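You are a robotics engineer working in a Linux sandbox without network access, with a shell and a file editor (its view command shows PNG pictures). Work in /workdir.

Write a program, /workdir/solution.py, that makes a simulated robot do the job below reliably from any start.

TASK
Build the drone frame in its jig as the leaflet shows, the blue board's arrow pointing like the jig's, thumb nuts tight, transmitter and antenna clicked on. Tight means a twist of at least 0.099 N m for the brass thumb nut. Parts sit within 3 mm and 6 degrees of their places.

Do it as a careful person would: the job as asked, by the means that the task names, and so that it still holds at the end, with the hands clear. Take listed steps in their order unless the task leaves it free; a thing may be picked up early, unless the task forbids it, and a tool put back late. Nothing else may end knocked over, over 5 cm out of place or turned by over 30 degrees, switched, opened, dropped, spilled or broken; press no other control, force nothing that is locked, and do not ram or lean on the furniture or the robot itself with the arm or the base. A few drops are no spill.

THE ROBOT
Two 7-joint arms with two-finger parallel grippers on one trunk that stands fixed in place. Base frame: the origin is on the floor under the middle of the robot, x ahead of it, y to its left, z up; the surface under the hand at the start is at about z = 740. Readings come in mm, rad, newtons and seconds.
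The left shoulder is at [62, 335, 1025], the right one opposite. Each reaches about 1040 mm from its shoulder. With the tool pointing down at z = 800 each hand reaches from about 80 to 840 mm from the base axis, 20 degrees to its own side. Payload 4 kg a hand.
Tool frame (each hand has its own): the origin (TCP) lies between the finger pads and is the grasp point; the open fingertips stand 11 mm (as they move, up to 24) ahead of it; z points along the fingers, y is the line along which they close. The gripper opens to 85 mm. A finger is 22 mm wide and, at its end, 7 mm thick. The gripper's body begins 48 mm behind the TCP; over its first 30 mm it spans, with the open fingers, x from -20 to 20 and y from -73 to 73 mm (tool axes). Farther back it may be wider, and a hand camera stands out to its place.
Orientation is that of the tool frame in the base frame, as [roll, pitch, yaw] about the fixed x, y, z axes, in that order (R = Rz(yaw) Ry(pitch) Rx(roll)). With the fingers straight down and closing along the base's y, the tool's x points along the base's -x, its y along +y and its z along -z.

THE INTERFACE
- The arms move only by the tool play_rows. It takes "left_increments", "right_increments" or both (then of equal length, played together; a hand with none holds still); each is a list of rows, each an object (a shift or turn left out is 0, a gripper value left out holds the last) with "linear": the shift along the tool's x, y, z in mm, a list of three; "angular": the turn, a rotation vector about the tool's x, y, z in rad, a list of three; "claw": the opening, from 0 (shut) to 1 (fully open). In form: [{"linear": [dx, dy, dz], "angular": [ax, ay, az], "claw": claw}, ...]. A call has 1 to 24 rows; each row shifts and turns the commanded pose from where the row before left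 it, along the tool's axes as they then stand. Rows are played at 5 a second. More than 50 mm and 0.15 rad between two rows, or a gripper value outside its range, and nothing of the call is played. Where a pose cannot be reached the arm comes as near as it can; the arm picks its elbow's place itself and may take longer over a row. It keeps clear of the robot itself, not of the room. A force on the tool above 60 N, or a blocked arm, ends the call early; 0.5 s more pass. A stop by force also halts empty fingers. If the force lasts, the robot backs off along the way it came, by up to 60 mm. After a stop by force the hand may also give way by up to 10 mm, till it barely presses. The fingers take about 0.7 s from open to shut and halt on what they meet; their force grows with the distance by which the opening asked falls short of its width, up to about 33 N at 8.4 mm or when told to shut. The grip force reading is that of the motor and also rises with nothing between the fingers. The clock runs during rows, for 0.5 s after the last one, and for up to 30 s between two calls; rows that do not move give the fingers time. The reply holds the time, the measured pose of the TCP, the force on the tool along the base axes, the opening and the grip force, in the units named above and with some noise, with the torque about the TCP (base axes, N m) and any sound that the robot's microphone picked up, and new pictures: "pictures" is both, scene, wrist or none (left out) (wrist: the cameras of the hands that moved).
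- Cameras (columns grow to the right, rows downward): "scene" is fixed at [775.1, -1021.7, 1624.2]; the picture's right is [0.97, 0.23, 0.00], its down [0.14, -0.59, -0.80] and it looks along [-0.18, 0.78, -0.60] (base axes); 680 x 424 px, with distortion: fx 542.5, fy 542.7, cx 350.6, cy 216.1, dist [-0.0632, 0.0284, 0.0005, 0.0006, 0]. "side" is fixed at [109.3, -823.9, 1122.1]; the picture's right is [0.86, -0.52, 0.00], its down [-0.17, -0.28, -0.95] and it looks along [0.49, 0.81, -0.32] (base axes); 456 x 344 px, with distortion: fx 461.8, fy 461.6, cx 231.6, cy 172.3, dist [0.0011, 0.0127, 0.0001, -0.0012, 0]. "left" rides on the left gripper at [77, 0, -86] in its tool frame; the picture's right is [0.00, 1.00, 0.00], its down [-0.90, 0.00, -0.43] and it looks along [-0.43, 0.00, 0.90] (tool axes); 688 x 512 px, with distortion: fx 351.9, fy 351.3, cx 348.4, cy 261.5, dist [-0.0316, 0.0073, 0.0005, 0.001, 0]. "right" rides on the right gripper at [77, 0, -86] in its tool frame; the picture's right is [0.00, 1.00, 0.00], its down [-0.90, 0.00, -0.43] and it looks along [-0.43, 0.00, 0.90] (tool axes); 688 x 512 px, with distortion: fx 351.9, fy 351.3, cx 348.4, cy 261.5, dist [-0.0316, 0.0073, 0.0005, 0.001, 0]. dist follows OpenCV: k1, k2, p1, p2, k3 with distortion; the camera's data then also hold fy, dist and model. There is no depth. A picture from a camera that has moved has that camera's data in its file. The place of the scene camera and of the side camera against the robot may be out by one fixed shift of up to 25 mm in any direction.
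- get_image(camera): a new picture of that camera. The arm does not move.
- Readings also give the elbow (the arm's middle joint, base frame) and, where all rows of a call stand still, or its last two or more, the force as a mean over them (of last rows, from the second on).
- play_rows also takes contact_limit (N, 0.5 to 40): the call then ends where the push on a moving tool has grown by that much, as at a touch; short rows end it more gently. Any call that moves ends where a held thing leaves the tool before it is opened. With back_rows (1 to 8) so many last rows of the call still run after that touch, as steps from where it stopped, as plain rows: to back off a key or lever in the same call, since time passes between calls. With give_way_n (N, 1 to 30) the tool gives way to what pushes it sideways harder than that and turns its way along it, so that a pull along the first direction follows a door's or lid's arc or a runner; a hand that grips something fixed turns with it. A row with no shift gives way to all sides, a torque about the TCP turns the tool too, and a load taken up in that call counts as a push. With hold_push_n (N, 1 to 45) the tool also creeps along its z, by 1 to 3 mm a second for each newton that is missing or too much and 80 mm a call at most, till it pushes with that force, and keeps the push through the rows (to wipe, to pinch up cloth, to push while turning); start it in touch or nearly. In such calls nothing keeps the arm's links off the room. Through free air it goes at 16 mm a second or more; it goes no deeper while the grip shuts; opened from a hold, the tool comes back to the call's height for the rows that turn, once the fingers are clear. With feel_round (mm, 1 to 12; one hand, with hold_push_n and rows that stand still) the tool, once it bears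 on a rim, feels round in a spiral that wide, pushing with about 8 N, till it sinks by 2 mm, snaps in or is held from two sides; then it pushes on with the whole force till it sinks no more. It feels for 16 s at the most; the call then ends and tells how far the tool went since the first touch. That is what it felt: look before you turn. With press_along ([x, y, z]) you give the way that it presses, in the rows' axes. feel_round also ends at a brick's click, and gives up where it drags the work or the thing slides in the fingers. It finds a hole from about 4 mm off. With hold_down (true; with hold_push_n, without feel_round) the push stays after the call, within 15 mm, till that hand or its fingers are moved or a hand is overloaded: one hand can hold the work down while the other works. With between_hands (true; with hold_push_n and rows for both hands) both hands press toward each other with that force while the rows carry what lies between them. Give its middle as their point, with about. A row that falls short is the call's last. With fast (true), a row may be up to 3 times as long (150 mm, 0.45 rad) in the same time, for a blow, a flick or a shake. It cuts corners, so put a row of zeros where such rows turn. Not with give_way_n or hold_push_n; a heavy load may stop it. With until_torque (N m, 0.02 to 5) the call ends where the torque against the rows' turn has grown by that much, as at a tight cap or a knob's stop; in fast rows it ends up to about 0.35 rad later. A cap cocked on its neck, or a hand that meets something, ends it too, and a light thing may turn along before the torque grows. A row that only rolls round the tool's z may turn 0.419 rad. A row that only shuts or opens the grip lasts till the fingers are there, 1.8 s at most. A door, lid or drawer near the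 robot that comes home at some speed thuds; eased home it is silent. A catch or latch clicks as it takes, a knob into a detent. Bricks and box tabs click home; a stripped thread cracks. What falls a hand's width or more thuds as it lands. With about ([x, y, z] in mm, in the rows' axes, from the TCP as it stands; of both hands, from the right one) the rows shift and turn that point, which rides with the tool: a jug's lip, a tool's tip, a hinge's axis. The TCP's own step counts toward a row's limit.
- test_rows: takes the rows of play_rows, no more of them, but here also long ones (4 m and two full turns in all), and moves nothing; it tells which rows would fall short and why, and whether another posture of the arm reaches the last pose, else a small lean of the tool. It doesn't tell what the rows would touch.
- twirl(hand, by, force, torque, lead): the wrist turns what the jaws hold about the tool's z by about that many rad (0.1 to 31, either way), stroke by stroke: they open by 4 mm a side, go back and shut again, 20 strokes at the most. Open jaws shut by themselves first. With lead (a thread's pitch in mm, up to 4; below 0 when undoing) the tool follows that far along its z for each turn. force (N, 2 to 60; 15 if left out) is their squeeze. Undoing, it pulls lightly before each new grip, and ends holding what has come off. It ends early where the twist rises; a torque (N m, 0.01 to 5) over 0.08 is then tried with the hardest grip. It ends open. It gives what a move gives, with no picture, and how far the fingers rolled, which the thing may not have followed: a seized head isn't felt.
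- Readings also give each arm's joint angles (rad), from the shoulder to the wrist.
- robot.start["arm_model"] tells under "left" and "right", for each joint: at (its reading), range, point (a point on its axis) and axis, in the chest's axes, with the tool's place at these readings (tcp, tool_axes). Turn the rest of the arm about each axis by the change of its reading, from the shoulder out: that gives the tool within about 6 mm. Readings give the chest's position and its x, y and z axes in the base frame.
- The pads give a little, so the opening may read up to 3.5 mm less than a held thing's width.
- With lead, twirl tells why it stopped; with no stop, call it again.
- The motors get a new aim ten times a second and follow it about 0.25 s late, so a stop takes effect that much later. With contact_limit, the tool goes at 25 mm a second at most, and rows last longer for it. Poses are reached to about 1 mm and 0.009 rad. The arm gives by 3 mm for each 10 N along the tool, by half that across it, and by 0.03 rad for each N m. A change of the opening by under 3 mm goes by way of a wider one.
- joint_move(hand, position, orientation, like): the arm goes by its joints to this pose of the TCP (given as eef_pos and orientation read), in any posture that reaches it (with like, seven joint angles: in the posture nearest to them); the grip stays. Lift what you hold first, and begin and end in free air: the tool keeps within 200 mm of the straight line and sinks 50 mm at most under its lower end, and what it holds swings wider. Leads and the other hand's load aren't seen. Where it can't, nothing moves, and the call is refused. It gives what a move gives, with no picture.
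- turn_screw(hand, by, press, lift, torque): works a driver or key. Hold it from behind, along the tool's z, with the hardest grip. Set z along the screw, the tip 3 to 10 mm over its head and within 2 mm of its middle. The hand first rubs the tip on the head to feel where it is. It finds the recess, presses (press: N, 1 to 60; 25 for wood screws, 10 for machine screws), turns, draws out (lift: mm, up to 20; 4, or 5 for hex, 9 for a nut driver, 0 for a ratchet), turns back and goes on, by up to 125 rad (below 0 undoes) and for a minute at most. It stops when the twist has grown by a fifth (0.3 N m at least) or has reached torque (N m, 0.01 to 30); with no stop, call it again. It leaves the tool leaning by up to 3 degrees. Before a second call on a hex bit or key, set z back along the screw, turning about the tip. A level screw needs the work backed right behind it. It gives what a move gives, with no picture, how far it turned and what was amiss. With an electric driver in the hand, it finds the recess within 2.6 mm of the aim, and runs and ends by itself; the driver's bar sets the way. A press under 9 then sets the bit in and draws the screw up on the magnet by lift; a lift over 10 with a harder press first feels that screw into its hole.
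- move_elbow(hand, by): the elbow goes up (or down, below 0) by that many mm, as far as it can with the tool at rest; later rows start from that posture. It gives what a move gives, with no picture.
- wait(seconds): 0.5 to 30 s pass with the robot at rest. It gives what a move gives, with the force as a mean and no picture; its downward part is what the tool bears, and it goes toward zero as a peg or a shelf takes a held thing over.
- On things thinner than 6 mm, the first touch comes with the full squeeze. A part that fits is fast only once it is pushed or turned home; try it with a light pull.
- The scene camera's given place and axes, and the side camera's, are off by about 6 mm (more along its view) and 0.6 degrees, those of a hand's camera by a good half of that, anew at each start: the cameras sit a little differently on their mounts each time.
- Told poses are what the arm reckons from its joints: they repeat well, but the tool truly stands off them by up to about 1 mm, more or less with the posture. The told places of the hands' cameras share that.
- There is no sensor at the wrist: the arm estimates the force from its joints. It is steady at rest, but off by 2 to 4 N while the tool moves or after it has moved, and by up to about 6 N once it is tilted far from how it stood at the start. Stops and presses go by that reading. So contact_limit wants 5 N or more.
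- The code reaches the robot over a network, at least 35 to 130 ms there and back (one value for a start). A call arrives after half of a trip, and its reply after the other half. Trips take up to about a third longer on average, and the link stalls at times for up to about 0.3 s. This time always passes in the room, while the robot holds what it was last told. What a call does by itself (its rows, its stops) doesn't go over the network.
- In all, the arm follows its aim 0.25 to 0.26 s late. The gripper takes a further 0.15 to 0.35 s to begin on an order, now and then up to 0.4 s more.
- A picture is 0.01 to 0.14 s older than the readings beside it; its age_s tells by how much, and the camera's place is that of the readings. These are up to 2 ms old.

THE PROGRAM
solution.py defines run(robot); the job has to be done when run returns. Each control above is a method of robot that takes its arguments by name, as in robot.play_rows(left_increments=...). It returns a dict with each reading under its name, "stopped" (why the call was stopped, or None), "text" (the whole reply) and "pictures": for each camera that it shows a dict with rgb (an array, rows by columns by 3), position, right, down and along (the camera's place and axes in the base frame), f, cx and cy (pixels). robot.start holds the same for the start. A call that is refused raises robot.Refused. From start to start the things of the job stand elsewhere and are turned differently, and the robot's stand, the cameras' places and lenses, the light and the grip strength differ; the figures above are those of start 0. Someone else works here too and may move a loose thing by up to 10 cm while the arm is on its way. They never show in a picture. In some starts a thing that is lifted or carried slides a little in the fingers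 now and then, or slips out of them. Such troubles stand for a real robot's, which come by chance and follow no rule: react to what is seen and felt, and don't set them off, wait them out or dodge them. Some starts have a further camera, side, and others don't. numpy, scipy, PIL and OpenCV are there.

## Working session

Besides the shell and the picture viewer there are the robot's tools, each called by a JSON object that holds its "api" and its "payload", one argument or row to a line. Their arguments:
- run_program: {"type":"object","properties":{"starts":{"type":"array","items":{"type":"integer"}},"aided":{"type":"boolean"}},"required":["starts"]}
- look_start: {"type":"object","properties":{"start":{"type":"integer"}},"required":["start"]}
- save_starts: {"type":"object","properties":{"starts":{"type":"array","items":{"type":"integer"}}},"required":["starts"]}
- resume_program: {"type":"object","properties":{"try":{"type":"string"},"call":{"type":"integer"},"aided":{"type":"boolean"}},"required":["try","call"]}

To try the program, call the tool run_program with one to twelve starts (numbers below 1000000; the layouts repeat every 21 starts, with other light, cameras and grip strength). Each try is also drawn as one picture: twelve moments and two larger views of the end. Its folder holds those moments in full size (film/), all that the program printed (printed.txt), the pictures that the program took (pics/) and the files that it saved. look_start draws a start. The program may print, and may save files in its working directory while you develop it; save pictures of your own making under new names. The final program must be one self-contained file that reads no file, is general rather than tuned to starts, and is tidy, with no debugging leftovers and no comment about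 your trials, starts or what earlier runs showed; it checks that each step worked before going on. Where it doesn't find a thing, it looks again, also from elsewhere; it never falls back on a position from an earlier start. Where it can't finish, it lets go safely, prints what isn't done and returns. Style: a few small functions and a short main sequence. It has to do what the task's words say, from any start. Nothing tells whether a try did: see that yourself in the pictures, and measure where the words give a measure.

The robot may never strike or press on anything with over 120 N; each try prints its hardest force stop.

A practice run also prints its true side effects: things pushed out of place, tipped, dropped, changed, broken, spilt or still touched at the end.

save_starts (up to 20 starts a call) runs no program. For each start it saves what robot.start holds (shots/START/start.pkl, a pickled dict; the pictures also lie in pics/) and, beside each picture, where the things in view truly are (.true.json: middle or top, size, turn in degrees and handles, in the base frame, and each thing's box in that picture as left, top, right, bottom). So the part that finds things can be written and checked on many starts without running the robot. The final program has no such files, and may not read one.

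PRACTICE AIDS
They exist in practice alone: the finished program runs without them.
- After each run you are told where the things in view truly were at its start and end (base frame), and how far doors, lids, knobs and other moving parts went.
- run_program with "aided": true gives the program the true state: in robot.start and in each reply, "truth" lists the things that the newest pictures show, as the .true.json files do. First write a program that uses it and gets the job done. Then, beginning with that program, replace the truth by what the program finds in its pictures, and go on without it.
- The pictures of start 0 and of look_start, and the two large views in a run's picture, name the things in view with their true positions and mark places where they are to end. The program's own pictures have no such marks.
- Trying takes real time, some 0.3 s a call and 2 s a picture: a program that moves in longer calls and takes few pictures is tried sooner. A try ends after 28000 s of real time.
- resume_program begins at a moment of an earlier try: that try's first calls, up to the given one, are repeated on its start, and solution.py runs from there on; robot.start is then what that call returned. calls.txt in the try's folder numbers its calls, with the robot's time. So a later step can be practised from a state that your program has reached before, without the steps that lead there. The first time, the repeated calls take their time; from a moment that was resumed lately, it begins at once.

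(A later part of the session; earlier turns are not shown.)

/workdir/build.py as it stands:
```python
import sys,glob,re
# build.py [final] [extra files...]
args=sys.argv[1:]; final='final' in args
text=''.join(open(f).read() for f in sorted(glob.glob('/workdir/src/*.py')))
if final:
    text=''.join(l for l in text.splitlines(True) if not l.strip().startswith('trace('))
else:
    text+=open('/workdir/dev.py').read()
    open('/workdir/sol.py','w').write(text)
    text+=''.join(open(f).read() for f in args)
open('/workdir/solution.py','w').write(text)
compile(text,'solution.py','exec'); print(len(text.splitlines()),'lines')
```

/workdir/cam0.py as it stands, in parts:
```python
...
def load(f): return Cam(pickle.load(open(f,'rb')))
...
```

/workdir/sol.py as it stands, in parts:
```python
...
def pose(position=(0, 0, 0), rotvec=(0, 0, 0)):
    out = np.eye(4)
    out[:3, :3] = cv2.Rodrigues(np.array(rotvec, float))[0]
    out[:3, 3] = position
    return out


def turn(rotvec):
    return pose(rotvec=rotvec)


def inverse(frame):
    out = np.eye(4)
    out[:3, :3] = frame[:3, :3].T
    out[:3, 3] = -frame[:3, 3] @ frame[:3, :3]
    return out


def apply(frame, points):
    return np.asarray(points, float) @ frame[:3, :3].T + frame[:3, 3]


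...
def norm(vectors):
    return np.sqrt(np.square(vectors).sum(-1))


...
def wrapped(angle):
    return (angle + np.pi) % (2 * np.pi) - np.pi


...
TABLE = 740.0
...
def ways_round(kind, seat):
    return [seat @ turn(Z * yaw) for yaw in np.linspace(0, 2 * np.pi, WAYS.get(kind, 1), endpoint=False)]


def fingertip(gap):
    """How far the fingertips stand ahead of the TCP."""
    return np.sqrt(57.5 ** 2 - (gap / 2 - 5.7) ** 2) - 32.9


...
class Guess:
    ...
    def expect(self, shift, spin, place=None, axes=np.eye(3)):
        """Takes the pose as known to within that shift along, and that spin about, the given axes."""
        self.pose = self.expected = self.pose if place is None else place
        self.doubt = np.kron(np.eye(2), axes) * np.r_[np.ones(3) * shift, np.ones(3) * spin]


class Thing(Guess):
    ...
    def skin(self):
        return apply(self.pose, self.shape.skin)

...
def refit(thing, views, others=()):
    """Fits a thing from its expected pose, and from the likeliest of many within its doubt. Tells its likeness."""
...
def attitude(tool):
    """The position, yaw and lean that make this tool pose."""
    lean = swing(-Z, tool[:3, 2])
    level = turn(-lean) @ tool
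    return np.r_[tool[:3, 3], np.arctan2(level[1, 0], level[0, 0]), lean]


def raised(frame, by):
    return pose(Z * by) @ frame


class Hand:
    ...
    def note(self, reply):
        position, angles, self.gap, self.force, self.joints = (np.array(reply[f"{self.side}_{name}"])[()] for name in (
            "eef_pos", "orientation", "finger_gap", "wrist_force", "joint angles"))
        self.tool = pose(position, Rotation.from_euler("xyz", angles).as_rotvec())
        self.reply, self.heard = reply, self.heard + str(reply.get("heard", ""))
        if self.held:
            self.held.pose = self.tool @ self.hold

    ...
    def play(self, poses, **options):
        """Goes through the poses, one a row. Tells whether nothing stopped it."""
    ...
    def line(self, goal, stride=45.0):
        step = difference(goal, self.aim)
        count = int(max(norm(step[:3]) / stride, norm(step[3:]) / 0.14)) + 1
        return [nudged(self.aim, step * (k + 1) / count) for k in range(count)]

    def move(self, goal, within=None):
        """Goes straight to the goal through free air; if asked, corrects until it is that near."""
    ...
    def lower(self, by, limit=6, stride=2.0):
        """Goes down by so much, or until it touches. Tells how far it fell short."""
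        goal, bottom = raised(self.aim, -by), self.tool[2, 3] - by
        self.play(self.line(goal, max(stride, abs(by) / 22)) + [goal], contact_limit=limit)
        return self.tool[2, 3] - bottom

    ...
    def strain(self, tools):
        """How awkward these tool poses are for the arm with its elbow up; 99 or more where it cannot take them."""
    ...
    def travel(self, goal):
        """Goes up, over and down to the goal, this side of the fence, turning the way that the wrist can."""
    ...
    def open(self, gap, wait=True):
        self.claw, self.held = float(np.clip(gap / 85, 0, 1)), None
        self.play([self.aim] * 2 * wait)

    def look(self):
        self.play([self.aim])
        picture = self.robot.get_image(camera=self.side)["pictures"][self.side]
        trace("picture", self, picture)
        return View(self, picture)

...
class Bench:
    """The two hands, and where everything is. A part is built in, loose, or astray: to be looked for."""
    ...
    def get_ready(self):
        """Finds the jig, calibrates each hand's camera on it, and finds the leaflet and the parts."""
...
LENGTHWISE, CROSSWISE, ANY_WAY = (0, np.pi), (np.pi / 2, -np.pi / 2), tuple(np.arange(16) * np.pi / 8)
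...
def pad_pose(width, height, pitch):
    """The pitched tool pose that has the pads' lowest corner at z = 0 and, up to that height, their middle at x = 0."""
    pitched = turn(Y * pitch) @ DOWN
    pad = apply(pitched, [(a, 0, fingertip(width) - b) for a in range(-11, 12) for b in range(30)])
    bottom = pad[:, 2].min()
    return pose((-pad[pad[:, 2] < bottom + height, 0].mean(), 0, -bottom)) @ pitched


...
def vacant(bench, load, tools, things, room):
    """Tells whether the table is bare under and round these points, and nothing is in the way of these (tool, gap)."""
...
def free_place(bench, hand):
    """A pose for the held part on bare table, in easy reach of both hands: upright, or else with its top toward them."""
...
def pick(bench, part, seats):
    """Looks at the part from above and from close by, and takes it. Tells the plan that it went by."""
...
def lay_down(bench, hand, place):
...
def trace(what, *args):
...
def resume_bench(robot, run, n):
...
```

```bash
cd /workdir && V=2 W=210 ./lg 034_start166 376 470 | head -90; grep -n " 37[5-7]\.[0-9]" runs/034_start166/calls.txt | cut -c1-100
```

```text
376.4 . l 1 [329.60 73.70 885.70 y0.2 l0.2,-0.1] e(0.01 -0.15 -0.18 0.24 -0.11 0.16) g84.6 F[-0.4, 0.4, 1.2]
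376.4 # picture 16
376.4 located <middle plate [309.06 -47.16 740.18 y-114.6 t-0.0,-0.0]> 0.68 [0.71, 0.74]
376.4 located <top plate [347.48 111.46 739.96 y119.6 t-0.0,0.0]> 0.89 [0.90, 0.93]
376.4 EXP pair [-160.21 -31.11 -0.19 y-125.8 t-0.0,0.0]
376.4 EXP done part
376.4 plan <top plate [347.48 111.46 739.96 y119.6 t-0.0,0.0]> 6.67 right [0.00 0.00 16.06 y0.0 l-0.0,-0.0] False 199
382.7 . l 13 [500.40 501.20 941.70 y0.2 l0.2,-0.1] e(0.40 -1.60 1.70 0.21 -0.11 0.23) g84.6 F[-0.1, 1.5, 0.5]
387.4 . r 17 [242.30 40.90 869.30 y119.7 l-0.3,-0.1] e(-0.18 -0.56 -0.70 -0.29 -0.07 0.06) g85.0 F[-0.8, -0.4, 1.0]
388.2 . r 1 [242.30 41.00 869.30 y119.7 l-0.3,-0.1] e(-0.05 -0.07 -0.21 -0.18 -0.04 0.04) g85.0 F[-0.8, -0.2, 1.2]
388.2 # picture 17
388.2 located <top plate [348.57 111.90 739.79 y119.3 t-0.0,0.0]> 0.83 [0.82, 0.85]
388.2 plan <top plate [348.57 111.90 739.79 y119.3 t-0.0,0.0]> 5.84 right [0.00 0.00 16.06 y0.0 l-0.0,-0.0] False 180
391.6 . r 6 [348.10 111.40 790.50 y119.2 l0.1,-0.2] e(-0.47 -0.50 -0.35 0.11 -0.18 -0.09) g67.1 F[0.9, -0.4, 0.3]
392.3 . r 1 [347.90 111.30 790.90 y119.3 l0.1,-0.2] e(-0.34 -0.25 0.30 0.06 -0.11 0.06) g67.1 F[0.7, -0.5, 0.2]
392.3 # picture 18
392.3 located <top plate [348.40 111.90 739.77 y119.3 t0.0,0.0]> 0.85 [0.85, 0.88]
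392.3 plan <top plate [348.40 111.90 739.77 y119.3 t0.0,0.0]> 5.95 right [0.00 0.00 16.06 y0.0 l-0.0,-0.0] False 186
394.6 . r 2 [347.90 111.30 790.90 y119.3 l0.1,-0.2] e(-0.51 -0.59 0.07 0.09 -0.19 -0.02) g67.1 F[0.9, -0.6, 0.0]
395.3 . r 1 [348.60 112.70 763.30 y119.3 l0.0,0.4] e(0.20 0.80 0.47 0.04 0.38 -0.02) g67.1 F[-1.6, -1.1, 0.0]
396.1 . r 1 [348.90 111.70 762.50 y119.2 l0.0,0.4] e(0.50 -0.20 -0.33 0.04 0.38 -0.13) g67.1 F[-0.5, -1.0, 0.0]
397.9 . r 6 {cl: 6} [348.80 112.00 756.90 y119.2 l0.2,0.2] e(0.12 0.21 3.25 0.14 0.10 -0.11) g67.1 F[0.1, -1.0, 0.6] TOUCH6"}
398.7 . r 1 [349.10 112.40 759.00 y119.2 l0.2,0.2] e(0.30 0.40 -0.55 0.00 0.00 0.00) g67.1 F[-0.5, -1.2, -0.4]
400.2 . r 2 [349.70 112.90 761.20 y119.2 l0.2,0.1] e(0.73 0.68 1.95 0.06 -0.10 -0.00) g53.4 F[-0.6, -1.5, 2.7]
400.2 grasped [0.24, 0.0, -5.37]
404.6 . r 17 [445.60 125.60 779.50 y45.3 l-0.1,0.3] e(0.43 0.43 0.07 -0.06 0.35 0.32) g53.0 F[0.7, -0.5, 1.8]
404.6 TROUBLE the top plate slipped out of the fingers
405.8 . r 3 [445.00 125.40 870.20 y45.3 l0.0,0.3] e(-0.60 -0.20 0.20 0.08 -0.08 0.00) g53.0 F[-0.4, -1.3, -0.4]
407.9 . r 8 [430.60 12.40 928.90 y-0.4 l0.3,-0.1] e(-1.87 -1.05 0.24 0.26 -0.12 -0.40) g85.0 F[0.8, -0.9, 0.1]
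408.7 . r 1 [430.80 12.70 928.70 y-0.3 l0.1,-0.1] e(-0.36 -0.01 -0.13 -0.01 -0.07 -0.13) g85.0 F[1.2, -1.2, -0.2]
408.7 # picture 19
410.0 . r 3 [342.20 14.00 927.70 y-0.0 l-0.2,-0.4] e(-0.27 0.55 -0.96 -0.21 -0.40 -0.00) g85.0 F[0.2, -1.1, 0.1]
410.7 . r 1 [342.40 14.00 927.70 y-0.0 l-0.2,-0.3] e(0.12 0.17 -0.29 -0.12 -0.13 -0.00) g85.0 F[-0.3, -0.8, 0.6]
410.7 # picture 20
412.4 . r 4 [342.20 -106.50 928.10 y-0.1 l-0.1,-0.3] e(-0.27 0.05 -0.56 -0.09 -0.29 -0.11) g85.0 F[0.1, 0.6, 0.5]
413.1 . r 1 [342.20 -106.60 928.20 y-0.0 l-0.2,-0.3] e(-0.08 -0.08 -0.07 -0.17 -0.17 0.05) g85.0 F[-0.2, 0.3, 0.6]
413.1 # picture 21
414.8 . r 4 [432.70 -106.70 928.90 y0.1 l0.1,0.1] e(0.23 -0.15 0.24 0.09 0.11 0.11) g85.0 F[-0.5, -0.7, 0.5]
415.5 . r 1 [432.60 -106.70 929.00 y0.1 l0.1,0.0] e(-0.03 -0.04 0.17 0.05 -0.05 0.07) g85.0 F[-0.5, -0.6, 0.5]
415.5 # picture 22
415.5 again [<middle plate [310.06 -45.73 740.09 y-114.9 t0.1,-0.1]>]
419.9 . r 10 [500.40 -502.30 940.10 y0.2 l0.2,0.0] e(0.40 -0.40 0.10 0.21 0.00 0.17) g85.0 F[-0.7, 0.4, 0.8]
423.0 . l 9 [569.70 185.30 927.00 y0.2 l0.2,-0.1] e(0.68 0.89 -0.56 0.21 -0.11 0.23) g84.6 F[-0.1, 0.0, 1.1]
423.8 . l 1 [569.70 185.20 927.20 y0.2 l0.2,-0.1] e(0.20 0.17 0.03 0.12 -0.07 0.14) g84.6 F[0.1, 0.2, 0.8]
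423.8 # picture 23
426.0 . l 4 [480.00 183.60 928.10 y0.2 l0.1,-0.1] e(0.98 -0.81 0.54 0.09 -0.11 0.23) g84.6 F[-0.2, 1.7, 0.0]
426.8 . l 1 [479.90 184.10 927.90 y0.2 l0.2,0.0] e(0.19 0.26 -0.04 0.17 0.05 0.14) g84.6 F[-0.8, 1.7, -0.5]
426.8 # picture 24
428.3 . l 4 [479.00 64.20 927.20 y-0.3 l-0.1,0.1] e(-0.02 -0.21 -0.36 -0.09 0.11 -0.29) g84.6 F[-1.5, 1.1, 1.0]
429.1 . l 1 [479.00 64.20 927.20 y-0.2 l-0.2,0.1] e(-0.01 -0.06 -0.11 -0.17 0.07 -0.11) g84.6 F[-0.7, 1.4, 0.9]
429.1 # picture 25
431.3 . l 4 [568.70 65.00 927.00 y-0.1 l0.0,0.1] e(-0.32 0.59 -0.56 0.03 0.11 -0.11) g84.6 F[-0.4, 1.1, 2.7]
432.1 . l 1 [568.30 64.20 927.10 y-0.1 l0.0,0.1] e(-0.50 -0.62 -0.07 0.02 0.07 -0.07) g84.6 F[0.1, 1.4, 1.6]
432.1 # picture 26
432.1 again [<top plate [348.36 111.88 740.04 y-60.5 t0.2,0.0]>]
432.1 plan <top plate [348.36 111.88 740.04 y-60.5 t0.2,0.0]> 7.04 right [-21.00 0.00 16.06 y180.0 l0.0,-0.0] False 187
437.8 . l 11 [497.90 502.20 940.00 y-0.2 l-0.3,0.2] e(-2.10 -0.60 0.00 -0.32 0.23 -0.23) g84.6 F[-0.1, 1.1, 1.0]
442.6 . r 17 [234.70 60.90 869.30 y119.3 l0.2,-0.3] e(1.64 0.89 -0.70 0.05 -0.30 -0.21) g85.0 F[-1.2, 0.1, 0.7]
444.1 . r 1 [234.70 60.90 869.40 y119.3 l0.2,-0.3] e(0.49 0.27 -0.11 0.03 -0.18 -0.13) g85.0 F[-1.1, 0.0, 0.5]
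444.1 # picture 27
444.1 located <top plate [349.46 112.21 739.86 y-60.8 t-0.0,0.0]> 0.82 [0.81, 0.84]
444.1 plan <top plate [349.46 112.21 739.86 y-60.8 t-0.0,0.0]> 6.24 right [-21.00 0.00 16.06 y180.0 l0.0,-0.0] False 170
447.3 . r 6 [339.80 130.60 790.40 y119.1 l0.1,0.1] e(0.59 0.06 -0.52 0.09 0.07 -0.17) g67.1 F[-0.5, -0.1, 0.3]
448.1 . r 1 [339.10 130.90 790.40 y119.1 l-0.0,0.0] e(-0.52 0.32 -0.16 -0.04 -0.01 -0.10) g67.1 F[0.1, -0.1, 0.2]
448.1 # picture 28
448.1 located <top plate [349.57 112.18 739.88 y-60.8 t-0.0,-0.0]> 0.87 [0.85, 0.88]
448.1 plan <top plate [349.57 112.18 739.88 y-60.8 t-0.0,-0.0]> 6.17 right [-21.00 0.00 16.06 y180.0 l0.0,-0.0] False 164
450.3 . r 2 [339.20 130.90 790.50 y119.1 l0.1,0.1] e(-0.11 0.39 -0.44 0.10 0.08 -0.19) g67.1 F[-0.1, -0.4, -0.1]
451.1 . r 1 [339.30 130.90 763.60 y119.2 l0.1,-0.0] e(-0.01 0.39 0.66 0.15 -0.02 -0.07) g67.1 F[0.0, 0.2, 0.0]
452.8 . r 6 {cl: 6} [338.80 130.40 756.60 y119.1 l0.1,0.1] e(-0.51 -0.32 2.30 0.07 0.08 -0.12) g67.5 F[-0.7, -1.1, 5.1]
455.8 . r 2 [340.20 135.00 767.20 y119.2 l0.4,-0.6] e(0.89 4.28 12.90 0.33 -0.62 -0.06) g0.0 F[-1.5, 0.8, 19.7]
455.8 TROUBLE the fingers missed the top plate
457.8 . r 2 [340.10 135.20 767.90 y119.2 l0.5,-0.6] e(0.79 4.48 13.60 0.43 -0.57 -0.06) g10.1 F[-0.4, -1.0, 3.3]
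458.9 . r 3 [338.40 129.90 870.00 y119.1 l0.1,-0.3] e(-0.91 -0.82 0.00 0.08 -0.30 -0.12) g10.1 F[-0.7, -0.8, -0.5]
462.9 . r 17 [433.30 14.80 929.30 y0.1 l0.2,-0.1] e(-0.15 -0.07 0.64 0.21 -0.11 0.11) g85.0 F[-1.2, 0.3, 0.7]
463.7 . r 1 [433.30 14.90 929.50 y0.3 l0.1,-0.1] e(-0.04 0.08 0.39 0.01 -0.07 0.24) g85.0 F[-1.3, 0.1, 0.9]
463.7 # picture 29
465.0 . r 3 [342.40 15.50 928.10 y0.2 l-0.2,-0.4] e(-1.05 0.63 -0.56 -0.21 -0.40 0.23) g85.0 F[-0.3, -1.1, 1.8]
465.7 . r 1 [342.80 15.50 928.00 y0.2 l-0.2,-0.3] e(0.09 0.19 -0.27 -0.12 -0.13 0.08) g85.0 F[-0.5, -1.3, 1.5]
465.7 # picture 30
467.4 . r 4 [343.50 -105.20 928.80 y0.1 l-0.0,0.2] e(0.05 -0.07 0.14 -0.02 0.23 0.11) g85.0 F[-0.2, 0.4, 0.8]
468.1 . r 1 [343.60 -105.00 928.80 y0.1 l-0.1,0.2] e(0.12 0.18 0.04 -0.08 0.14 0.07) g85.0 F[0.0, -0.2, 0.7]
468.1 # picture 31
469.4 . r 3 [434.60 -105.60 928.20 y-0.2 l-0.1,0.1] e(1.15 -0.47 -0.46 -0.09 0.11 -0.23) g85.0 F[-0.6, 0.7, 0.4]
175:175 375.6 s play_rows
176:176 376.4 s play_rows
177:177 376.4 s get_image
```

```bash
cd /workdir && python - <<'E'
import json,glob
for L in range(21):
    fs=glob.glob(f'shots/{L}/*.true.json')+glob.glob(f'shots/{L}/pics/*.true.json')
    seen={}
    for f in fs:
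        d=json.load(open(f))
        for t in (d if isinstance(d,list) else d.get('things',d)):
            if isinstance(t,dict) and 'plate' in t.get('name',''): seen[t['name']]=t
    if L==0: print(seen.get('top plate'))
    print(L,{k:(v.get('centre'),v.get('size')) for k,v in seen.items() if 'top' in k})
E
```

```text
{'name': 'top plate', 'centre': [673.0, 354.0, 754.0], 'size': [104.0, 56.0, 4.0], 'yaw': -92.0, 'tilt': 0, 'foot_top_z': [752.0, 756.0], 'box': [296, 286, 383, 328]}
0 {'top plate': ([673.0, 354.0, 754.0], [104.0, 56.0, 4.0])}
1 {'top plate': ([659.0, 242.0, 754.0], [104.0, 56.0, 4.0])}
2 {'top plate': ([722.0, 372.0, 754.0], [104.0, 56.0, 4.0])}
3 {'top plate': ([721.0, 332.0, 754.0], [104.0, 56.0, 4.0])}
4 {'top plate': ([672.0, 200.0, 754.0], [104.0, 56.0, 4.0])}
5 {'top plate': ([716.0, 330.0, 754.0], [104.0, 56.0, 4.0])}
6 {'top plate': ([672.0, 145.0, 754.0], [104.0, 56.0, 4.0])}
7 {'top plate': ([764.0, 332.0, 754.0], [104.0, 56.0, 4.0])}
8 {'top plate': ([694.0, 333.0, 754.0], [104.0, 56.0, 4.0])}
9 {'top plate': ([650.0, 341.0, 754.0], [104.0, 56.0, 4.0])}
10 {'top plate': ([599.0, 308.0, 754.0], [104.0, 56.0, 4.0])}
11 {'top plate': ([696.0, 345.0, 754.0], [104.0, 56.0, 4.0])}
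12 {'top plate': ([752.0, 189.0, 754.0], [104.0, 56.0, 4.0])}
13 {'top plate': ([725.0, 291.0, 754.0], [104.0, 56.0, 4.0])}
14 {'top plate': ([753.0, 288.0, 754.0], [104.0, 56.0, 4.0])}
15 {'top plate': ([734.0, 294.0, 754.0], [104.0, 56.0, 4.0])}
16 {'top plate': ([607.0, 250.0, 754.0], [104.0, 56.0, 4.0])}
17 {'top plate': ([677.0, 218.0, 754.0], [104.0, 56.0, 4.0])}
18 {'top plate': ([747.0, 156.0, 754.0], [104.0, 56.0, 4.0])}
19 {'top plate': ([732.0, 249.0, 756.0], [104.0, 56.0, 4.0])}
20 {}
```

```bash
cd /workdir && ls runs/*/state00.pkl | tr '\n' ' '; cat > p_flat.py <<'E'


def fresh_bench(robot):
    import glob
    for f in sorted(glob.glob("/workdir/runs/01[678]_start*/state00.pkl"))[::-1]:
        L = {k: p for k, p, _ in _pk.load(open(f, "rb"))["loose"]}
        T = {t["name"]: t for t in robot.start["truth"]}
        if norm(L["top plate"][:2, 3] - T["top plate"]["centre"][:2]) < 4:
            b = resume_bench(robot, f.split("/")[-2], 0)
            for h in b.hands:
                h.claw = 1.0
            return b
    b = Bench(robot); b.get_ready(); trace("step", b, "none")
    return b

def true_top(robot, hand):
    r = robot.get_image(camera=hand.side)
    return next(((t["centre"], t["yaw"], t["tilt"]) for t in r["truth"] if t["name"] == "top plate"), None)

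def run(robot):
    bench = fresh_bench(robot)
    top = next(p for p in bench.loose if p.kind == "top plate")
    hand = pick(bench, top, []).hand
    lay_down(bench, hand, free_place(bench, hand))
    yaw = attitude(hand.aim)[3]
    variants = list(product((3,), (2, 8, 20), (1, 2, 4))) + [(6, 8, 2), (6, 20, 1), (2, 30, 2), (2, 0, 1.2), (2, -1, 1.2)]
    for extra, push, squeeze in variants:
        try:
            way = min(ways_round("top plate", top.pose), key=lambda w: abs(wrapped(np.arctan2(w[1, 0], w[0, 0]) - yaw)))
            hand.open(56.2 + 11)
            hand.travel(way @ pad_pose(56.2, 2, 0) @ pose(-30 * Z))
            top.expect((3, 3, 0.2), (1e-3, 1e-3, 0.08), pose((*way[:2, 3], TABLE), Z * np.arctan2(way[1, 0], way[0, 0])))
            refit(top, [hand.look()])
            hand.open(56.2 + extra)
            hand.move(raised(top.pose @ pad_pose(56.2, 2, 0), 4), within=0.3)
            hand.lower(7); z0 = hand.tool[2, 3] - fingertip(hand.gap) - TABLE
            opt = dict(hold_push_n=push) if push > 0 else {}
            if push > 0:
                hand.play([hand.aim] * 10, **opt)
            elif push < 0:
                hand.move(raised(hand.tool, 0.8))
            z1 = hand.tool[2, 3] - fingertip(hand.gap) - TABLE; g1 = hand.gap
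            hand.claw = (56.2 - squeeze) / 85
            hand.play([hand.aim] * 3, **opt)
            z2 = hand.tool[2, 3] - fingertip(hand.gap) - TABLE; g2 = hand.gap; f2 = hand.reply[f"{hand.side}_grip_force"]; p2 = hand.force[2]
            hand.aim = hand.tool
            hand.play(hand.line(raised(hand.aim, 22), 4))
            a = true_top(robot, hand); g3 = hand.gap; f3 = hand.reply[f"{hand.side}_grip_force"]; b = None
            if a and a[0][2] > 748:
                hand.note(robot.wait(seconds=20)); b = true_top(robot, hand)
                hand.lower(20)
            trace("EXP", (extra, push, squeeze), "z", z0, z1, z2, "gap", g1, g2, g3, "grip", f2, f3, "push", p2, a and (a[0][2], a[2]), b and (b[0][2], b[2]))
            hand.open(67)
            hand.move(raised(hand.aim, 25))
        except Failed as e:
            trace("TROUBLE", e)
E
python build.py p_flat.py
```

```text
runs/011_start116/state00.pkl runs/011_start118/state00.pkl runs/011_start121/state00.pkl runs/011_start4/state00.pkl runs/012_start116/state00.pkl runs/012_start118/state00.pkl runs/012_start4/state00.pkl runs/016_start129/state00.pkl runs/016_start130/state00.pkl runs/016_start137/state00.pkl runs/016_start139/state00.pkl runs/017_start105/state00.pkl runs/017_start106/state00.pkl runs/017_start107/state00.pkl runs/017_start110/state00.pkl runs/017_start111/state00.pkl runs/017_start112/state00.pkl runs/017_start114/state00.pkl runs/018_start147/state00.pkl runs/018_start148/state00.pkl runs/018_start149/state00.pkl runs/018_start152/state00.pkl runs/018_start153/state00.pkl runs/018_start154/state00.pkl runs/018_start157/state00.pkl runs/018_start162/state00.pkl runs/018_start165/state00.pkl runs/018_start166/state00.pkl runs/018_start167/state00.pkl runs/021_start149/state00.pkl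 runs/021_start154/state00.pkl runs/021_start157/state00.pkl runs/021_start165/state00.pkl runs/022_start149/state00.pkl runs/022_start154/state00.pkl runs/022_start157/state00.pkl runs/022_start165/state00.pkl runs/023_start154/state00.pkl runs/023_start157/state00.pkl runs/023_start165/state00.pkl runs/024_start148/state00.pkl runs/024_start149/state00.pkl runs/024_start154/state00.pkl runs/024_start157/state00.pkl runs/024_start166/state00.pkl runs/024_start167/state00.pkl runs/025_start149/state00.pkl runs/025_start157/state00.pkl runs/025_start166/state00.pkl runs/025_start167/state00.pkl runs/026_start154/state00.pkl runs/026_start157/state00.pkl runs/026_start167/state00.pkl runs/027_start154/state00.pkl runs/027_start157/state00.pkl runs/027_start167/state00.pkl runs/028_start154/state00.pkl runs/028_start157/state00.pkl runs/034_start121/state00.pkl runs/034_start122/state00.pkl 1751 lines
```

{"api": "run_program", "payload": {
  "starts": [147,153,162],
  "aided": true
}}

```text
start 147: the program ran to its end; ended at 293 s after 271 calls; force stops 0; side effects: none; picture: runs/035_start147/film.png
truly, at the start (base frame, mm): bottom plate middle [419.0, 146.0, 770.0], turned -169.0 degrees; middle plate middle [455.0, 264.0, 751.0], turned 174.0 degrees; top plate middle [673.0, 354.0, 754.0], turned -92.0 degrees; orange motor arm middle [515.0, -140.0, 757.0], turned -88.0 degrees; orange motor arm middle [595.0, -119.0, 757.0], turned -120.0 degrees; silver motor arm middle [362.0, -96.0, 757.0], turned -68.0 degrees; silver motor arm middle [688.0, -138.0, 757.0], turned -92.0 degrees; purple spacer middle [654.0, -377.0, 755.0], turned -144.0 degrees; purple spacer middle [792.0, -128.0, 755.0], turned 69.0 degrees; purple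 spacer middle [455.0, -277.0, 763.0], turned -1.0 degrees; purple spacer middle [670.0, 24.0, 764.0], turned -99.0 degrees; red speed controller middle [508.0, 450.0, 754.0], turned -72.0 degrees; blue flight controller middle [342.0, 457.0, 744.0], turned -177.0 degrees; orange camera middle [787.0, 471.0, 750.0], turned -151.0 degrees; brass thumb nut middle [760.0, -348.0, 745.0], turned -49.0 degrees; brass thumb nut middle [352.0, -318.0, 745.0], turned 34.0 degrees
truly, at the end (base frame, mm): bottom plate middle [419.0, 146.0, 770.0], turned -169.0 degrees; middle plate middle [455.0, 264.0, 751.0], turned 174.0 degrees; top plate middle [400.0, 4.0, 742.0], turned 112.0 degrees; orange motor arm middle [515.0, -140.0, 757.0], turned -88.0 degrees; orange motor arm middle [595.0, -119.0, 757.0], turned -120.0 degrees; silver motor arm middle [362.0, -96.0, 757.0], turned -68.0 degrees; silver motor arm middle [688.0, -138.0, 757.0], turned -92.0 degrees; purple spacer middle [654.0, -377.0, 755.0], turned -144.0 degrees; purple spacer middle [792.0, -128.0, 755.0], turned 69.0 degrees; purple spacer middle [455.0, -277.0, 763.0], turned -1.0 degrees; purple spacer middle [670.0, 24.0, 764.0], turned -99.0 degrees; red speed controller middle [508.0, 450.0, 754.0], turned -72.0 degrees; blue flight controller middle [342.0, 457.0, 744.0], turned -177.0 degrees; orange camera middle [787.0, 471.0, 750.0], turned -151.0 degrees; brass thumb nut middle [760.0, -348.0, 745.0], turned -49.0 degrees; brass thumb nut middle [352.0, -318.0, 745.0], turned 34.0 degrees

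start 153: the program ran to its end; ended at 284 s after 252 calls; force stops 0; side effects: none; picture: runs/035_start153/film.png
truly, at the start (base frame, mm): bottom plate middle [426.0, 128.0, 771.0], turned -95.0 degrees; middle plate middle [546.0, 167.0, 763.0], turned 102.0 degrees; top plate middle [672.0, 145.0, 754.0], turned -90.0 degrees; orange motor arm middle [688.0, -262.0, 757.0], turned -111.0 degrees; orange motor arm middle [400.0, -153.0, 757.0], turned 26.0 degrees; silver motor arm middle [430.0, -64.0, 757.0], turned -9.0 degrees; silver motor arm middle [765.0, -252.0, 757.0], turned 93.0 degrees; purple spacer middle [631.0, -171.0, 764.0], turned -14.0 degrees; purple spacer middle [491.0, -145.0, 755.0], turned -150.0 degrees; purple spacer middle [795.0, -367.0, 755.0], turned 16.0 degrees; purple spacer middle [515.0, -294.0, 755.0], turned -101.0 degrees; red speed controller middle [548.0, 313.0, 754.0], turned -91.0 degrees; blue flight controller middle [740.0, 338.0, 744.0], turned -78.0 degrees; orange camera middle [959.0, 233.0, 750.0], turned -35.0 degrees; brass thumb nut middle [513.0, -398.0, 753.0], turned 76.0 degrees; brass thumb nut middle [724.0, -519.0, 745.0], turned -37.0 degrees
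truly, at the end (base frame, mm): bottom plate middle [426.0, 128.0, 771.0], turned -95.0 degrees; middle plate middle [546.0, 167.0, 763.0], turned 102.0 degrees; top plate middle [319.0, 22.0, 742.0], turned -21.0 degrees; orange motor arm middle [688.0, -262.0, 757.0], turned -111.0 degrees; orange motor arm middle [400.0, -153.0, 757.0], turned 26.0 degrees; silver motor arm middle [430.0, -64.0, 757.0], turned -9.0 degrees; silver motor arm middle [765.0, -252.0, 757.0], turned 93.0 degrees; purple spacer middle [631.0, -171.0, 764.0], turned -14.0 degrees; purple spacer middle [491.0, -145.0, 755.0], turned -150.0 degrees; purple spacer middle [795.0, -367.0, 755.0], turned 16.0 degrees; purple spacer middle [515.0, -294.0, 755.0], turned -101.0 degrees; red speed controller middle [548.0, 313.0, 754.0], turned -91.0 degrees; blue flight controller middle [740.0, 338.0, 744.0], turned -78.0 degrees; orange camera middle [959.0, 233.0, 750.0], turned -35.0 degrees; brass thumb nut middle [513.0, -398.0, 753.0], turned 76.0 degrees; brass thumb nut middle [724.0, -519.0, 745.0], turned -37.0 degrees

start 162: the program ran to its end; ended at 298 s after 244 calls; force stops 0; side effects: none; picture: runs/035_start162/film.png
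truly, at the start (base frame, mm): bottom plate middle [460.0, 244.0, 765.0], turned -90.0 degrees; middle plate middle [507.0, 39.0, 757.0], turned -90.0 degrees; top plate middle [734.0, 294.0, 754.0], turned -79.0 degrees; orange motor arm middle [391.0, -205.0, 757.0], turned -98.0 degrees; orange motor arm middle [765.0, 51.0, 757.0], turned 86.0 degrees; silver motor arm middle [599.0, -182.0, 757.0], turned 87.0 degrees; silver motor arm middle [686.0, -201.0, 757.0], turned -50.0 degrees; purple spacer middle [819.0, -354.0, 755.0], turned 168.0 degrees; purple spacer middle [693.0, -3.0, 764.0], turned -49.0 degrees; purple spacer middle [490.0, -187.0, 755.0], turned -15.0 degrees; purple spacer middle [444.0, -36.0, 755.0], turned -12.0 degrees; red speed controller middle [435.0, 441.0, 754.0], turned -119.0 degrees; blue flight controller middle [560.0, 271.0, 752.0], turned 68.0 degrees; orange camera middle [875.0, 406.0, 750.0], turned 143.0 degrees; brass thumb nut middle [601.0, 102.0, 754.0], turned 143.0 degrees; brass thumb nut middle [742.0, -396.0, 745.0], turned -129.0 degrees
truly, at the end (base frame, mm): bottom plate middle [460.0, 244.0, 765.0], turned -90.0 degrees; middle plate middle [507.0, 39.0, 757.0], turned -90.0 degrees; top plate middle [403.0, 22.0, 742.0], turned -112.0 degrees; orange motor arm middle [391.0, -205.0, 757.0], turned -98.0 degrees; orange motor arm middle [765.0, 51.0, 757.0], turned 86.0 degrees; silver motor arm middle [599.0, -182.0, 757.0], turned 87.0 degrees; silver motor arm middle [686.0, -201.0, 757.0], turned -50.0 degrees; purple spacer middle [819.0, -354.0, 755.0], turned 168.0 degrees; purple spacer middle [693.0, -3.0, 764.0], turned -49.0 degrees; purple spacer middle [490.0, -187.0, 755.0],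 turned -15.0 degrees; purple spacer middle [444.0, -36.0, 755.0], turned -12.0 degrees; red speed controller middle [435.0, 441.0, 754.0], turned -119.0 degrees; blue flight controller middle [560.0, 271.0, 752.0], turned 68.0 degrees; orange camera middle [875.0, 406.0, 750.0], turned 143.0 degrees; brass thumb nut middle [601.0, 102.0, 754.0], turned 143.0 degrees; brass thumb nut middle [742.0, -396.0, 745.0], turned -129.0 degrees
```

```bash
cd /workdir && W=170 ./ex 035
```

```text
== runs/035_start147
56.3 [3,2,1] z -0.11 -0.11 -0.20 gap 60.00 56.00 55.70 grip 0.70 0.10 push 2.60 [742.00,0] None
76.4 [3,2,2] z -0.18 -0.08 0.87 gap 59.70 53.90 53.60 grip 1.70 0.00 push 4.40 [742.00,0] None
92.5 [3,2,4] z -0.18 -0.18 1.46 gap 59.70 52.80 52.50 grip 1.10 0.00 push 2.30 [742.00,0] None
112.2 [3,8,1] z -0.08 -0.21 -0.19 gap 60.00 55.10 58.00 grip 3.40 0.00 push 7.70 [742.00,0] None
129.5 [3,8,2] z -0.10 -0.18 0.90 gap 59.70 56.00 54.50 grip 3.10 0.20 push 10.40 [742.00,0] None
146.6 [3,8,4] z -0.20 -0.18 1.53 gap 59.70 51.60 49.90 grip 4.30 0.00 push 8.60 [742.00,0] None
161.0 [3,20,1] z -0.30 -0.66 -0.13 gap 61.50 57.70 70.80 grip 8.30 0.30 push 20.00 [742.00,0] None
181.6 [3,20,2] z -0.11 -0.33 0.47 gap 61.20 56.80 53.90 grip 6.90 0.10 push 20.10 [742.00,0] None
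201.5 [3,20,4] z -0.08 -0.31 -0.35 gap 62.10 54.80 51.60 grip 9.60 0.00 push 18.50 [742.00,0] None
216.4 [6,8,2] z -0.41 -0.56 -0.09 gap 63.50 55.10 53.60 grip 4.20 0.00 push 9.00 [742.00,0] None
235.6 [6,20,1] z -0.01 -0.23 -0.37 gap 64.40 58.00 54.80 grip 10.30 0.90 push 19.30 [742.00,0] None
256.2 [2,30,2] z -0.17 -0.51 -0.46 gap 62.10 57.10 54.80 grip 9.50 0.10 push 27.40 [742.00,0] None
272.9 [2,0,1.20] z -0.27 -0.27 -0.10 gap 58.90 56.00 55.70 grip 0.20 0.10 push -0.10 [742.00,0] None
290.9 [2,-1,1.20] z -0.27 0.43 0.24 gap 58.90 55.70 55.70 grip 0.40 0.00 push -0.20 [742.00,0] None
== runs/035_start153
52.7 [3,2,1] z -0.33 -0.13 -0.18 gap 59.50 56.10 55.80 grip 0.60 0.00 push 2.80 [742.00,0] None
72.2 [3,2,2] z -0.43 -0.13 0.73 gap 59.50 54.70 54.70 grip 0.80 0.10 push 2.80 [742.00,0] None
93.2 [3,2,4] z -0.26 -0.23 1.68 gap 59.50 52.40 52.40 grip 0.20 0.10 push 0.80 [742.00,0] None
109.4 [3,8,1] z -0.13 -0.26 -0.08 gap 59.80 56.10 54.70 grip 2.80 0.10 push 7.10 [742.00,0] None
129.2 [3,8,2] z -0.09 -0.20 0.01 gap 59.20 55.10 54.40 grip 2.00 0.10 push 7.60 [742.00,0] None
148.4 [3,8,4] z -0.20 -0.26 1.44 gap 59.80 52.70 52.00 grip 3.70 0.00 push 7.80 [742.00,0] None
168.8 [3,20,1] z -0.09 -0.30 -0.32 gap 60.90 56.40 54.70 grip 6.30 0.10 push 20.90 [742.00,0] None
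184.2 [3,20,2] z -0.03 -0.26 -0.09 gap 61.50 55.10 53.70 grip 5.10 0.20 push 20.20 [742.00,0] None
204.5 [3,20,4] z -0.23 -0.16 0.81 gap 61.50 54.10 51.70 grip 8.00 0.00 push 20.00 [742.00,0] None
219.9 [6,8,2] z -0.21 -0.24 0.06 gap 63.20 55.80 54.40 grip 3.80 0.00 push 7.70 [742.00,0] None
236.3 [6,20,1] z -0.09 -0.10 -0.33 gap 64.90 56.80 54.70 grip 8.10 0.10 push 19.90 [742.00,0] None
252.8 [2,30,2] z 0.11 -0.26 -0.26 gap 61.90 57.10 54.10 grip 11.60 0.10 push 29.10 [742.00,0] None
265.9 [2,0,1.20] z 0.00 0.00 -0.14 gap 59.20 55.80 55.10 grip 2.30 0.00 push 6.90 [742.00,0] None
281.9 [2,-1,1.20] z -0.15 0.95 0.61 gap 58.10 55.10 55.10 grip 0.10 0.10 push 1.50 [742.00,0] None
== runs/035_start162
55.9 [3,2,1] z -0.72 -0.61 -0.38 gap 60.00 55.60 55.20 grip 1.00 0.10 push 3.20 [742.00,0] None
73.6 [3,2,2] z -0.61 -0.61 0.49 gap 59.60 54.00 57.60 grip 1.80 0.10 push 3.30 [742.00,0] None
88.5 [3,2,4] z -0.71 -0.71 1.20 gap 59.60 52.00 51.60 grip 0.70 0.10 push 1.80 [742.00,0] None
126.4 [3,8,1] z -0.61 -0.71 -0.52 gap 60.00 56.40 56.00 grip 2.70 1.30 push 7.70 [761.00,0] [742.00,0]
147.1 [3,8,2] z -0.50 -0.61 -0.57 gap 59.60 55.20 53.60 grip 3.80 0.00 push 9.20 [742.00,0] None
169.0 [3,8,4] z -0.81 -0.72 1.50 gap 60.40 52.00 52.00 grip 0.20 0.00 push 0.60 [742.00,0] None
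187.4 [3,20,1] z -0.50 -0.93 -0.74 gap 61.20 57.20 58.40 grip 7.30 0.10 push 19.80 [742.00,0] None
201.8 [3,20,2] z -0.80 -0.83 -0.63 gap 62.00 56.80 54.00 grip 7.20 0.10 push 18.20 [742.00,0] None
219.2 [3,20,4] z -0.80 -0.93 -0.68 gap 62.00 55.60 52.00 grip 9.50 0.10 push 20.20 [742.00,0] None
238.1 [6,8,2] z -0.64 -0.64 -0.65 gap 63.60 54.80 53.60 grip 2.80 0.00 push 7.50 [742.00,0] None
254.1 [6,20,1] z -0.84 -0.82 -0.66 gap 65.20 57.60 54.80 grip 7.80 0.30 push 21.80 [742.00,0] None
269.4 [2,30,2] z -0.70 -0.83 -0.60 gap 62.00 59.20 54.00 grip 13.90 1.00 push 28.10 [742.00,0] None
282.3 [2,0,1.20] z -0.47 -0.47 -0.38 gap 58.00 55.60 55.20 grip 0.80 0.00 push 1.50 [742.00,0] None
295.5 [2,-1,1.20] z -0.58 -0.57 0.23 gap 58.00 55.20 55.20 grip 0.40 0.10 push 1.10 [742.00,0] None
```

```bash
cd /workdir
python - <<'E'
s=open('p_flat.py').read()
s=s[:s.index('def run(robot)')]+'''def run(robot):
    bench = fresh_bench(robot)
    top = next(p for p in bench.loose if p.kind == "top plate")
    hand = pick(bench, top, []).hand
    grip = inverse(hand.hold); others = [t for t in bench.things if t is not top]
    places = [pose((x, y, TABLE + 4), Z * yaw) for x, y, yaw in product(range(280, 720, 25), range(-400, 600, 25), ANY_WAY)]
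    def cost(p): return hand.strain(p @ grip) + min(hand.strain(p @ turn(Z * a) @ pad_pose(56.2, 2, SIGN * 1.0)) for a in LENGTHWISE)
    for p in sorted(places, key=cost):
        t = min((p @ turn(Z * a) @ pad_pose(56.2, 2, SIGN * 1.0) for a in LENGTHWISE), key=hand.strain)
        if vacant(bench, apply(p, top.shape.skin[::3]), [(p @ grip, 65), (raised(t, 8), 65)], others, 14): break
    trace("EXP", "place", p, cost(p))
    lay_down(bench, hand, p)
    variants = [(1.0, 3, 0, 2), (1.0, 3, 3, 2), (1.0, 3, 3, 4), (1.0, 3, 3, 1.2), (1.0, 3, 3, 9), (0.8, 3, 3, 2), (0.8, 3, 3, 4), (0.8, 3, 3, 1.2), (0.5, 3, 3, 2), (0.5, 3, 3, 4), (0.5, 3, 3, 1.2), (0.2, 3, 3, 2)]
    for pitch, extra, push, squeeze in variants:
        try:
            pad = pad_pose(56.2, 2, SIGN * pitch)
            way = min(ways_round("top plate", top.pose), key=lambda w: hand.strain(w @ pad_pose(56.2, 2, SIGN * 1.0)))
            hand.open(56.2 + 11)
            hand.travel(raised(way @ pad, 30))
            top.expect((3, 3, 0.2), (1e-3, 1e-3, 0.08), pose((*way[:2, 3], TABLE), Z * np.arctan2(way[1, 0], way[0, 0])))
            refit(top, [hand.look()])
            hand.open(56.2 + extra)
            hand.move(raised(top.pose @ pad, 4), within=0.3)
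            hand.lower(9); low = lambda: apply(hand.tool, [(a, 0, fingertip(hand.gap)) for a in (-11, 11)])[:, 2].min() - TABLE; z0 = low()
            opt = dict(hold_push_n=push, press_along=(-hand.aim[2, :3]).tolist()) if push > 0 else {}
            if push > 0:
                hand.play([hand.aim] * 10, **opt)
            z1 = low(); g1 = hand.gap; roll = np.degrees(hand.tool[2, 1])
            hand.claw = (56.2 - squeeze) / 85
            hand.play([hand.aim] * 3, **opt)
            z2 = low(); g2 = hand.gap; f2 = hand.reply[f"{hand.side}_grip_force"]; p2 = hand.force[2]
            hand.aim = hand.tool
            hand.play(hand.line(raised(hand.aim, 22), 4))
            a = true_top(robot, hand); g3 = hand.gap; f3 = hand.reply[f"{hand.side}_grip_force"]; b = None
            if a and a[0][2] > 748:
                hand.note(robot.wait(seconds=20)); b = true_top(robot, hand)
                hand.lower(20)
            trace("EXP", (pitch, extra, push, squeeze), "roll", roll, "z", z0, z1, z2, "gap", g1, g2, g3, "grip", f2, f3, "push", p2, a and (a[0][2], a[2]), b and (b[0][2], b[2]))
            hand.open(67)
            hand.move(raised(hand.aim, 25))
        except Failed as e:
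            trace("TROUBLE", e)
SIGN = 1 if pad_pose(56.2, 2, 1.0)[2, 0] > 0 else -1
'''
open('p_flat.py','w').write(s)
E
python build.py p_flat.py
```

```text
1757 lines
```

{"api": "run_program", "payload": {
  "starts": [147,153,162],
  "aided": true
}}

```text
start 147: the program crashed; ended at 38 s after 13 calls; force stops 0; side effects: none; picture: runs/036_start147/film.png
truly, at the start (base frame, mm): bottom plate middle [419.0, 146.0, 770.0], turned -169.0 degrees; middle plate middle [455.0, 264.0, 751.0], turned 174.0 degrees; top plate middle [673.0, 354.0, 754.0], turned -92.0 degrees; orange motor arm middle [515.0, -140.0, 757.0], turned -88.0 degrees; orange motor arm middle [595.0, -119.0, 757.0], turned -120.0 degrees; silver motor arm middle [362.0, -96.0, 757.0], turned -68.0 degrees; silver motor arm middle [688.0, -138.0, 757.0], turned -92.0 degrees; purple spacer middle [654.0, -377.0, 755.0], turned -144.0 degrees; purple spacer middle [792.0, -128.0, 755.0], turned 69.0 degrees; purple spacer middle [455.0, -277.0, 763.0], turned -1.0 degrees; purple spacer middle [670.0, 24.0, 764.0], turned -99.0 degrees; red speed controller middle [508.0, 450.0, 754.0], turned -72.0 degrees; blue flight controller middle [342.0, 457.0, 744.0], turned -177.0 degrees; orange camera middle [787.0, 471.0, 750.0], turned -151.0 degrees; brass thumb nut middle [760.0, -348.0, 745.0], turned -49.0 degrees; brass thumb nut middle [352.0, -318.0, 745.0], turned 34.0 degrees
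truly, at the end (base frame, mm): bottom plate middle [419.0, 146.0, 770.0], turned -169.0 degrees; middle plate middle [455.0, 264.0, 751.0], turned 174.0 degrees; top plate middle [454.0, -20.0, 747.0], turned 118.0 degrees; orange motor arm middle [515.0, -140.0, 757.0], turned -88.0 degrees; orange motor arm middle [595.0, -119.0, 757.0], turned -120.0 degrees; silver motor arm middle [362.0, -96.0, 757.0], turned -68.0 degrees; silver motor arm middle [688.0, -138.0, 757.0], turned -92.0 degrees; purple spacer middle [654.0, -377.0, 755.0], turned -144.0 degrees; purple spacer middle [792.0, -128.0, 755.0], turned 69.0 degrees; purple spacer middle [455.0, -277.0, 763.0], turned -1.0 degrees; purple spacer middle [670.0, 24.0, 764.0], turned -99.0 degrees; red speed controller middle [508.0, 450.0, 754.0], turned -72.0 degrees; blue flight controller middle [342.0, 457.0, 744.0], turned -177.0 degrees; orange camera middle [787.0, 471.0, 750.0], turned -151.0 degrees; brass thumb nut middle [760.0, -348.0, 745.0], turned -49.0 degrees; brass thumb nut middle [352.0, -318.0, 745.0], turned 34.0 degrees
Traceback (most recent call last):
  File "solution.py", line 1726, in run
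    lay_down(bench, hand, p)
    ~~~~~~~~^^^^^^^^^^^^^^^^
  File "solution.py", line 1346, in lay_down
    hand.travel(raised(place, 18) @ inverse(hand.hold))
    ~~~~~~~~~~~^^^^^^^^^^^^^^^^^^^^^^^^^^^^^^^^^^^^^^^^
  File "solution.py", line 869, in travel
    if not self.play(poses):
           ~~~~~~~~~^^^^^^^
  File "solution.py", line 797, in play
    raise Failed(f"the {part.kind} slipped out of the fingers")
<run_path>.Failed: the top plate slipped out of the fingers

start 153: the program ran to its end; ended at 548 s after 244 calls; force stops 0; side effects: none; picture: runs/036_start153/film.png
truly, at the start (base frame, mm): bottom plate middle [426.0, 128.0, 771.0], turned -95.0 degrees; middle plate middle [546.0, 167.0, 763.0], turned 102.0 degrees; top plate middle [672.0, 145.0, 754.0], turned -90.0 degrees; orange motor arm middle [688.0, -262.0, 757.0], turned -111.0 degrees; orange motor arm middle [400.0, -153.0, 757.0], turned 26.0 degrees; silver motor arm middle [430.0, -64.0, 757.0], turned -9.0 degrees; silver motor arm middle [765.0, -252.0, 757.0], turned 93.0 degrees; purple spacer middle [631.0, -171.0, 764.0], turned -14.0 degrees; purple spacer middle [491.0, -145.0, 755.0], turned -150.0 degrees; purple spacer middle [795.0, -367.0, 755.0], turned 16.0 degrees; purple spacer middle [515.0, -294.0, 755.0], turned -101.0 degrees; red speed controller middle [548.0, 313.0, 754.0], turned -91.0 degrees; blue flight controller middle [740.0, 338.0, 744.0], turned -78.0 degrees; orange camera middle [959.0, 233.0, 750.0], turned -35.0 degrees; brass thumb nut middle [513.0, -398.0, 753.0], turned 76.0 degrees; brass thumb nut middle [724.0, -519.0, 745.0], turned -37.0 degrees
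truly, at the end (base frame, mm): bottom plate middle [426.0, 128.0, 771.0], turned -95.0 degrees; middle plate middle [546.0, 167.0, 763.0], turned 102.0 degrees; top plate middle [487.0, -248.0, 742.0], turned 22.0 degrees; orange motor arm middle [688.0, -262.0, 757.0], turned -111.0 degrees; orange motor arm middle [400.0, -153.0, 757.0], turned 26.0 degrees; silver motor arm middle [430.0, -64.0, 757.0], turned -9.0 degrees; silver motor arm middle [765.0, -252.0, 757.0], turned 93.0 degrees; purple spacer middle [631.0, -171.0, 764.0], turned -14.0 degrees; purple spacer middle [491.0, -145.0, 755.0], turned -150.0 degrees; purple spacer middle [795.0, -367.0, 755.0], turned 16.0 degrees; purple spacer middle [515.0, -294.0, 755.0], turned -101.0 degrees; red speed controller middle [548.0, 313.0, 754.0], turned -91.0 degrees; blue flight controller middle [740.0, 338.0, 744.0], turned -78.0 degrees; orange camera middle [959.0, 233.0, 750.0], turned -35.0 degrees; brass thumb nut middle [513.0, -398.0, 753.0], turned 76.0 degrees; brass thumb nut middle [724.0, -519.0, 745.0], turned -37.0 degrees

start 162: the program ran to its end; ended at 567 s after 263 calls; force stops 0; side effects: none; picture: runs/036_start162/film.png
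truly, at the start (base frame, mm): bottom plate middle [460.0, 244.0, 765.0], turned -90.0 degrees; middle plate middle [507.0, 39.0, 757.0], turned -90.0 degrees; top plate middle [734.0, 294.0, 754.0], turned -79.0 degrees; orange motor arm middle [391.0, -205.0, 757.0], turned -98.0 degrees; orange motor arm middle [765.0, 51.0, 757.0], turned 86.0 degrees; silver motor arm middle [599.0, -182.0, 757.0], turned 87.0 degrees; silver motor arm middle [686.0, -201.0, 757.0], turned -50.0 degrees; purple spacer middle [819.0, -354.0, 755.0], turned 168.0 degrees; purple spacer middle [693.0, -3.0, 764.0], turned -49.0 degrees; purple spacer middle [490.0, -187.0, 755.0], turned -15.0 degrees; purple spacer middle [444.0, -36.0, 755.0], turned -12.0 degrees; red speed controller middle [435.0, 441.0, 754.0], turned -119.0 degrees; blue flight controller middle [560.0, 271.0, 752.0], turned 68.0 degrees; orange camera middle [875.0, 406.0, 750.0], turned 143.0 degrees; brass thumb nut middle [601.0, 102.0, 754.0], turned 143.0 degrees; brass thumb nut middle [742.0, -396.0, 745.0], turned -129.0 degrees
truly, at the end (base frame, mm): bottom plate middle [460.0, 244.0, 765.0], turned -90.0 degrees; middle plate middle [507.0, 39.0, 757.0], turned -90.0 degrees; top plate middle [706.0, 406.0, 742.0], turned 91.0 degrees; orange motor arm middle [391.0, -205.0, 757.0], turned -98.0 degrees; orange motor arm middle [765.0, 51.0, 757.0], turned 86.0 degrees; silver motor arm middle [599.0, -182.0, 757.0], turned 87.0 degrees; silver motor arm middle [686.0, -201.0, 757.0], turned -50.0 degrees; purple spacer middle [819.0, -354.0, 755.0], turned 168.0 degrees; purple spacer middle [693.0, -3.0, 764.0], turned -49.0 degrees; purple spacer middle [490.0, -187.0, 755.0], turned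 -15.0 degrees; purple spacer middle [444.0, -36.0, 755.0], turned -12.0 degrees; red speed controller middle [435.0, 441.0, 754.0], turned -119.0 degrees; blue flight controller middle [560.0, 271.0, 752.0], turned 68.0 degrees; orange camera middle [875.0, 406.0, 750.0], turned 143.0 degrees; brass thumb nut middle [601.0, 102.0, 754.0], turned 143.0 degrees; brass thumb nut middle [742.0, -396.0, 745.0], turned -129.0 degrees
```

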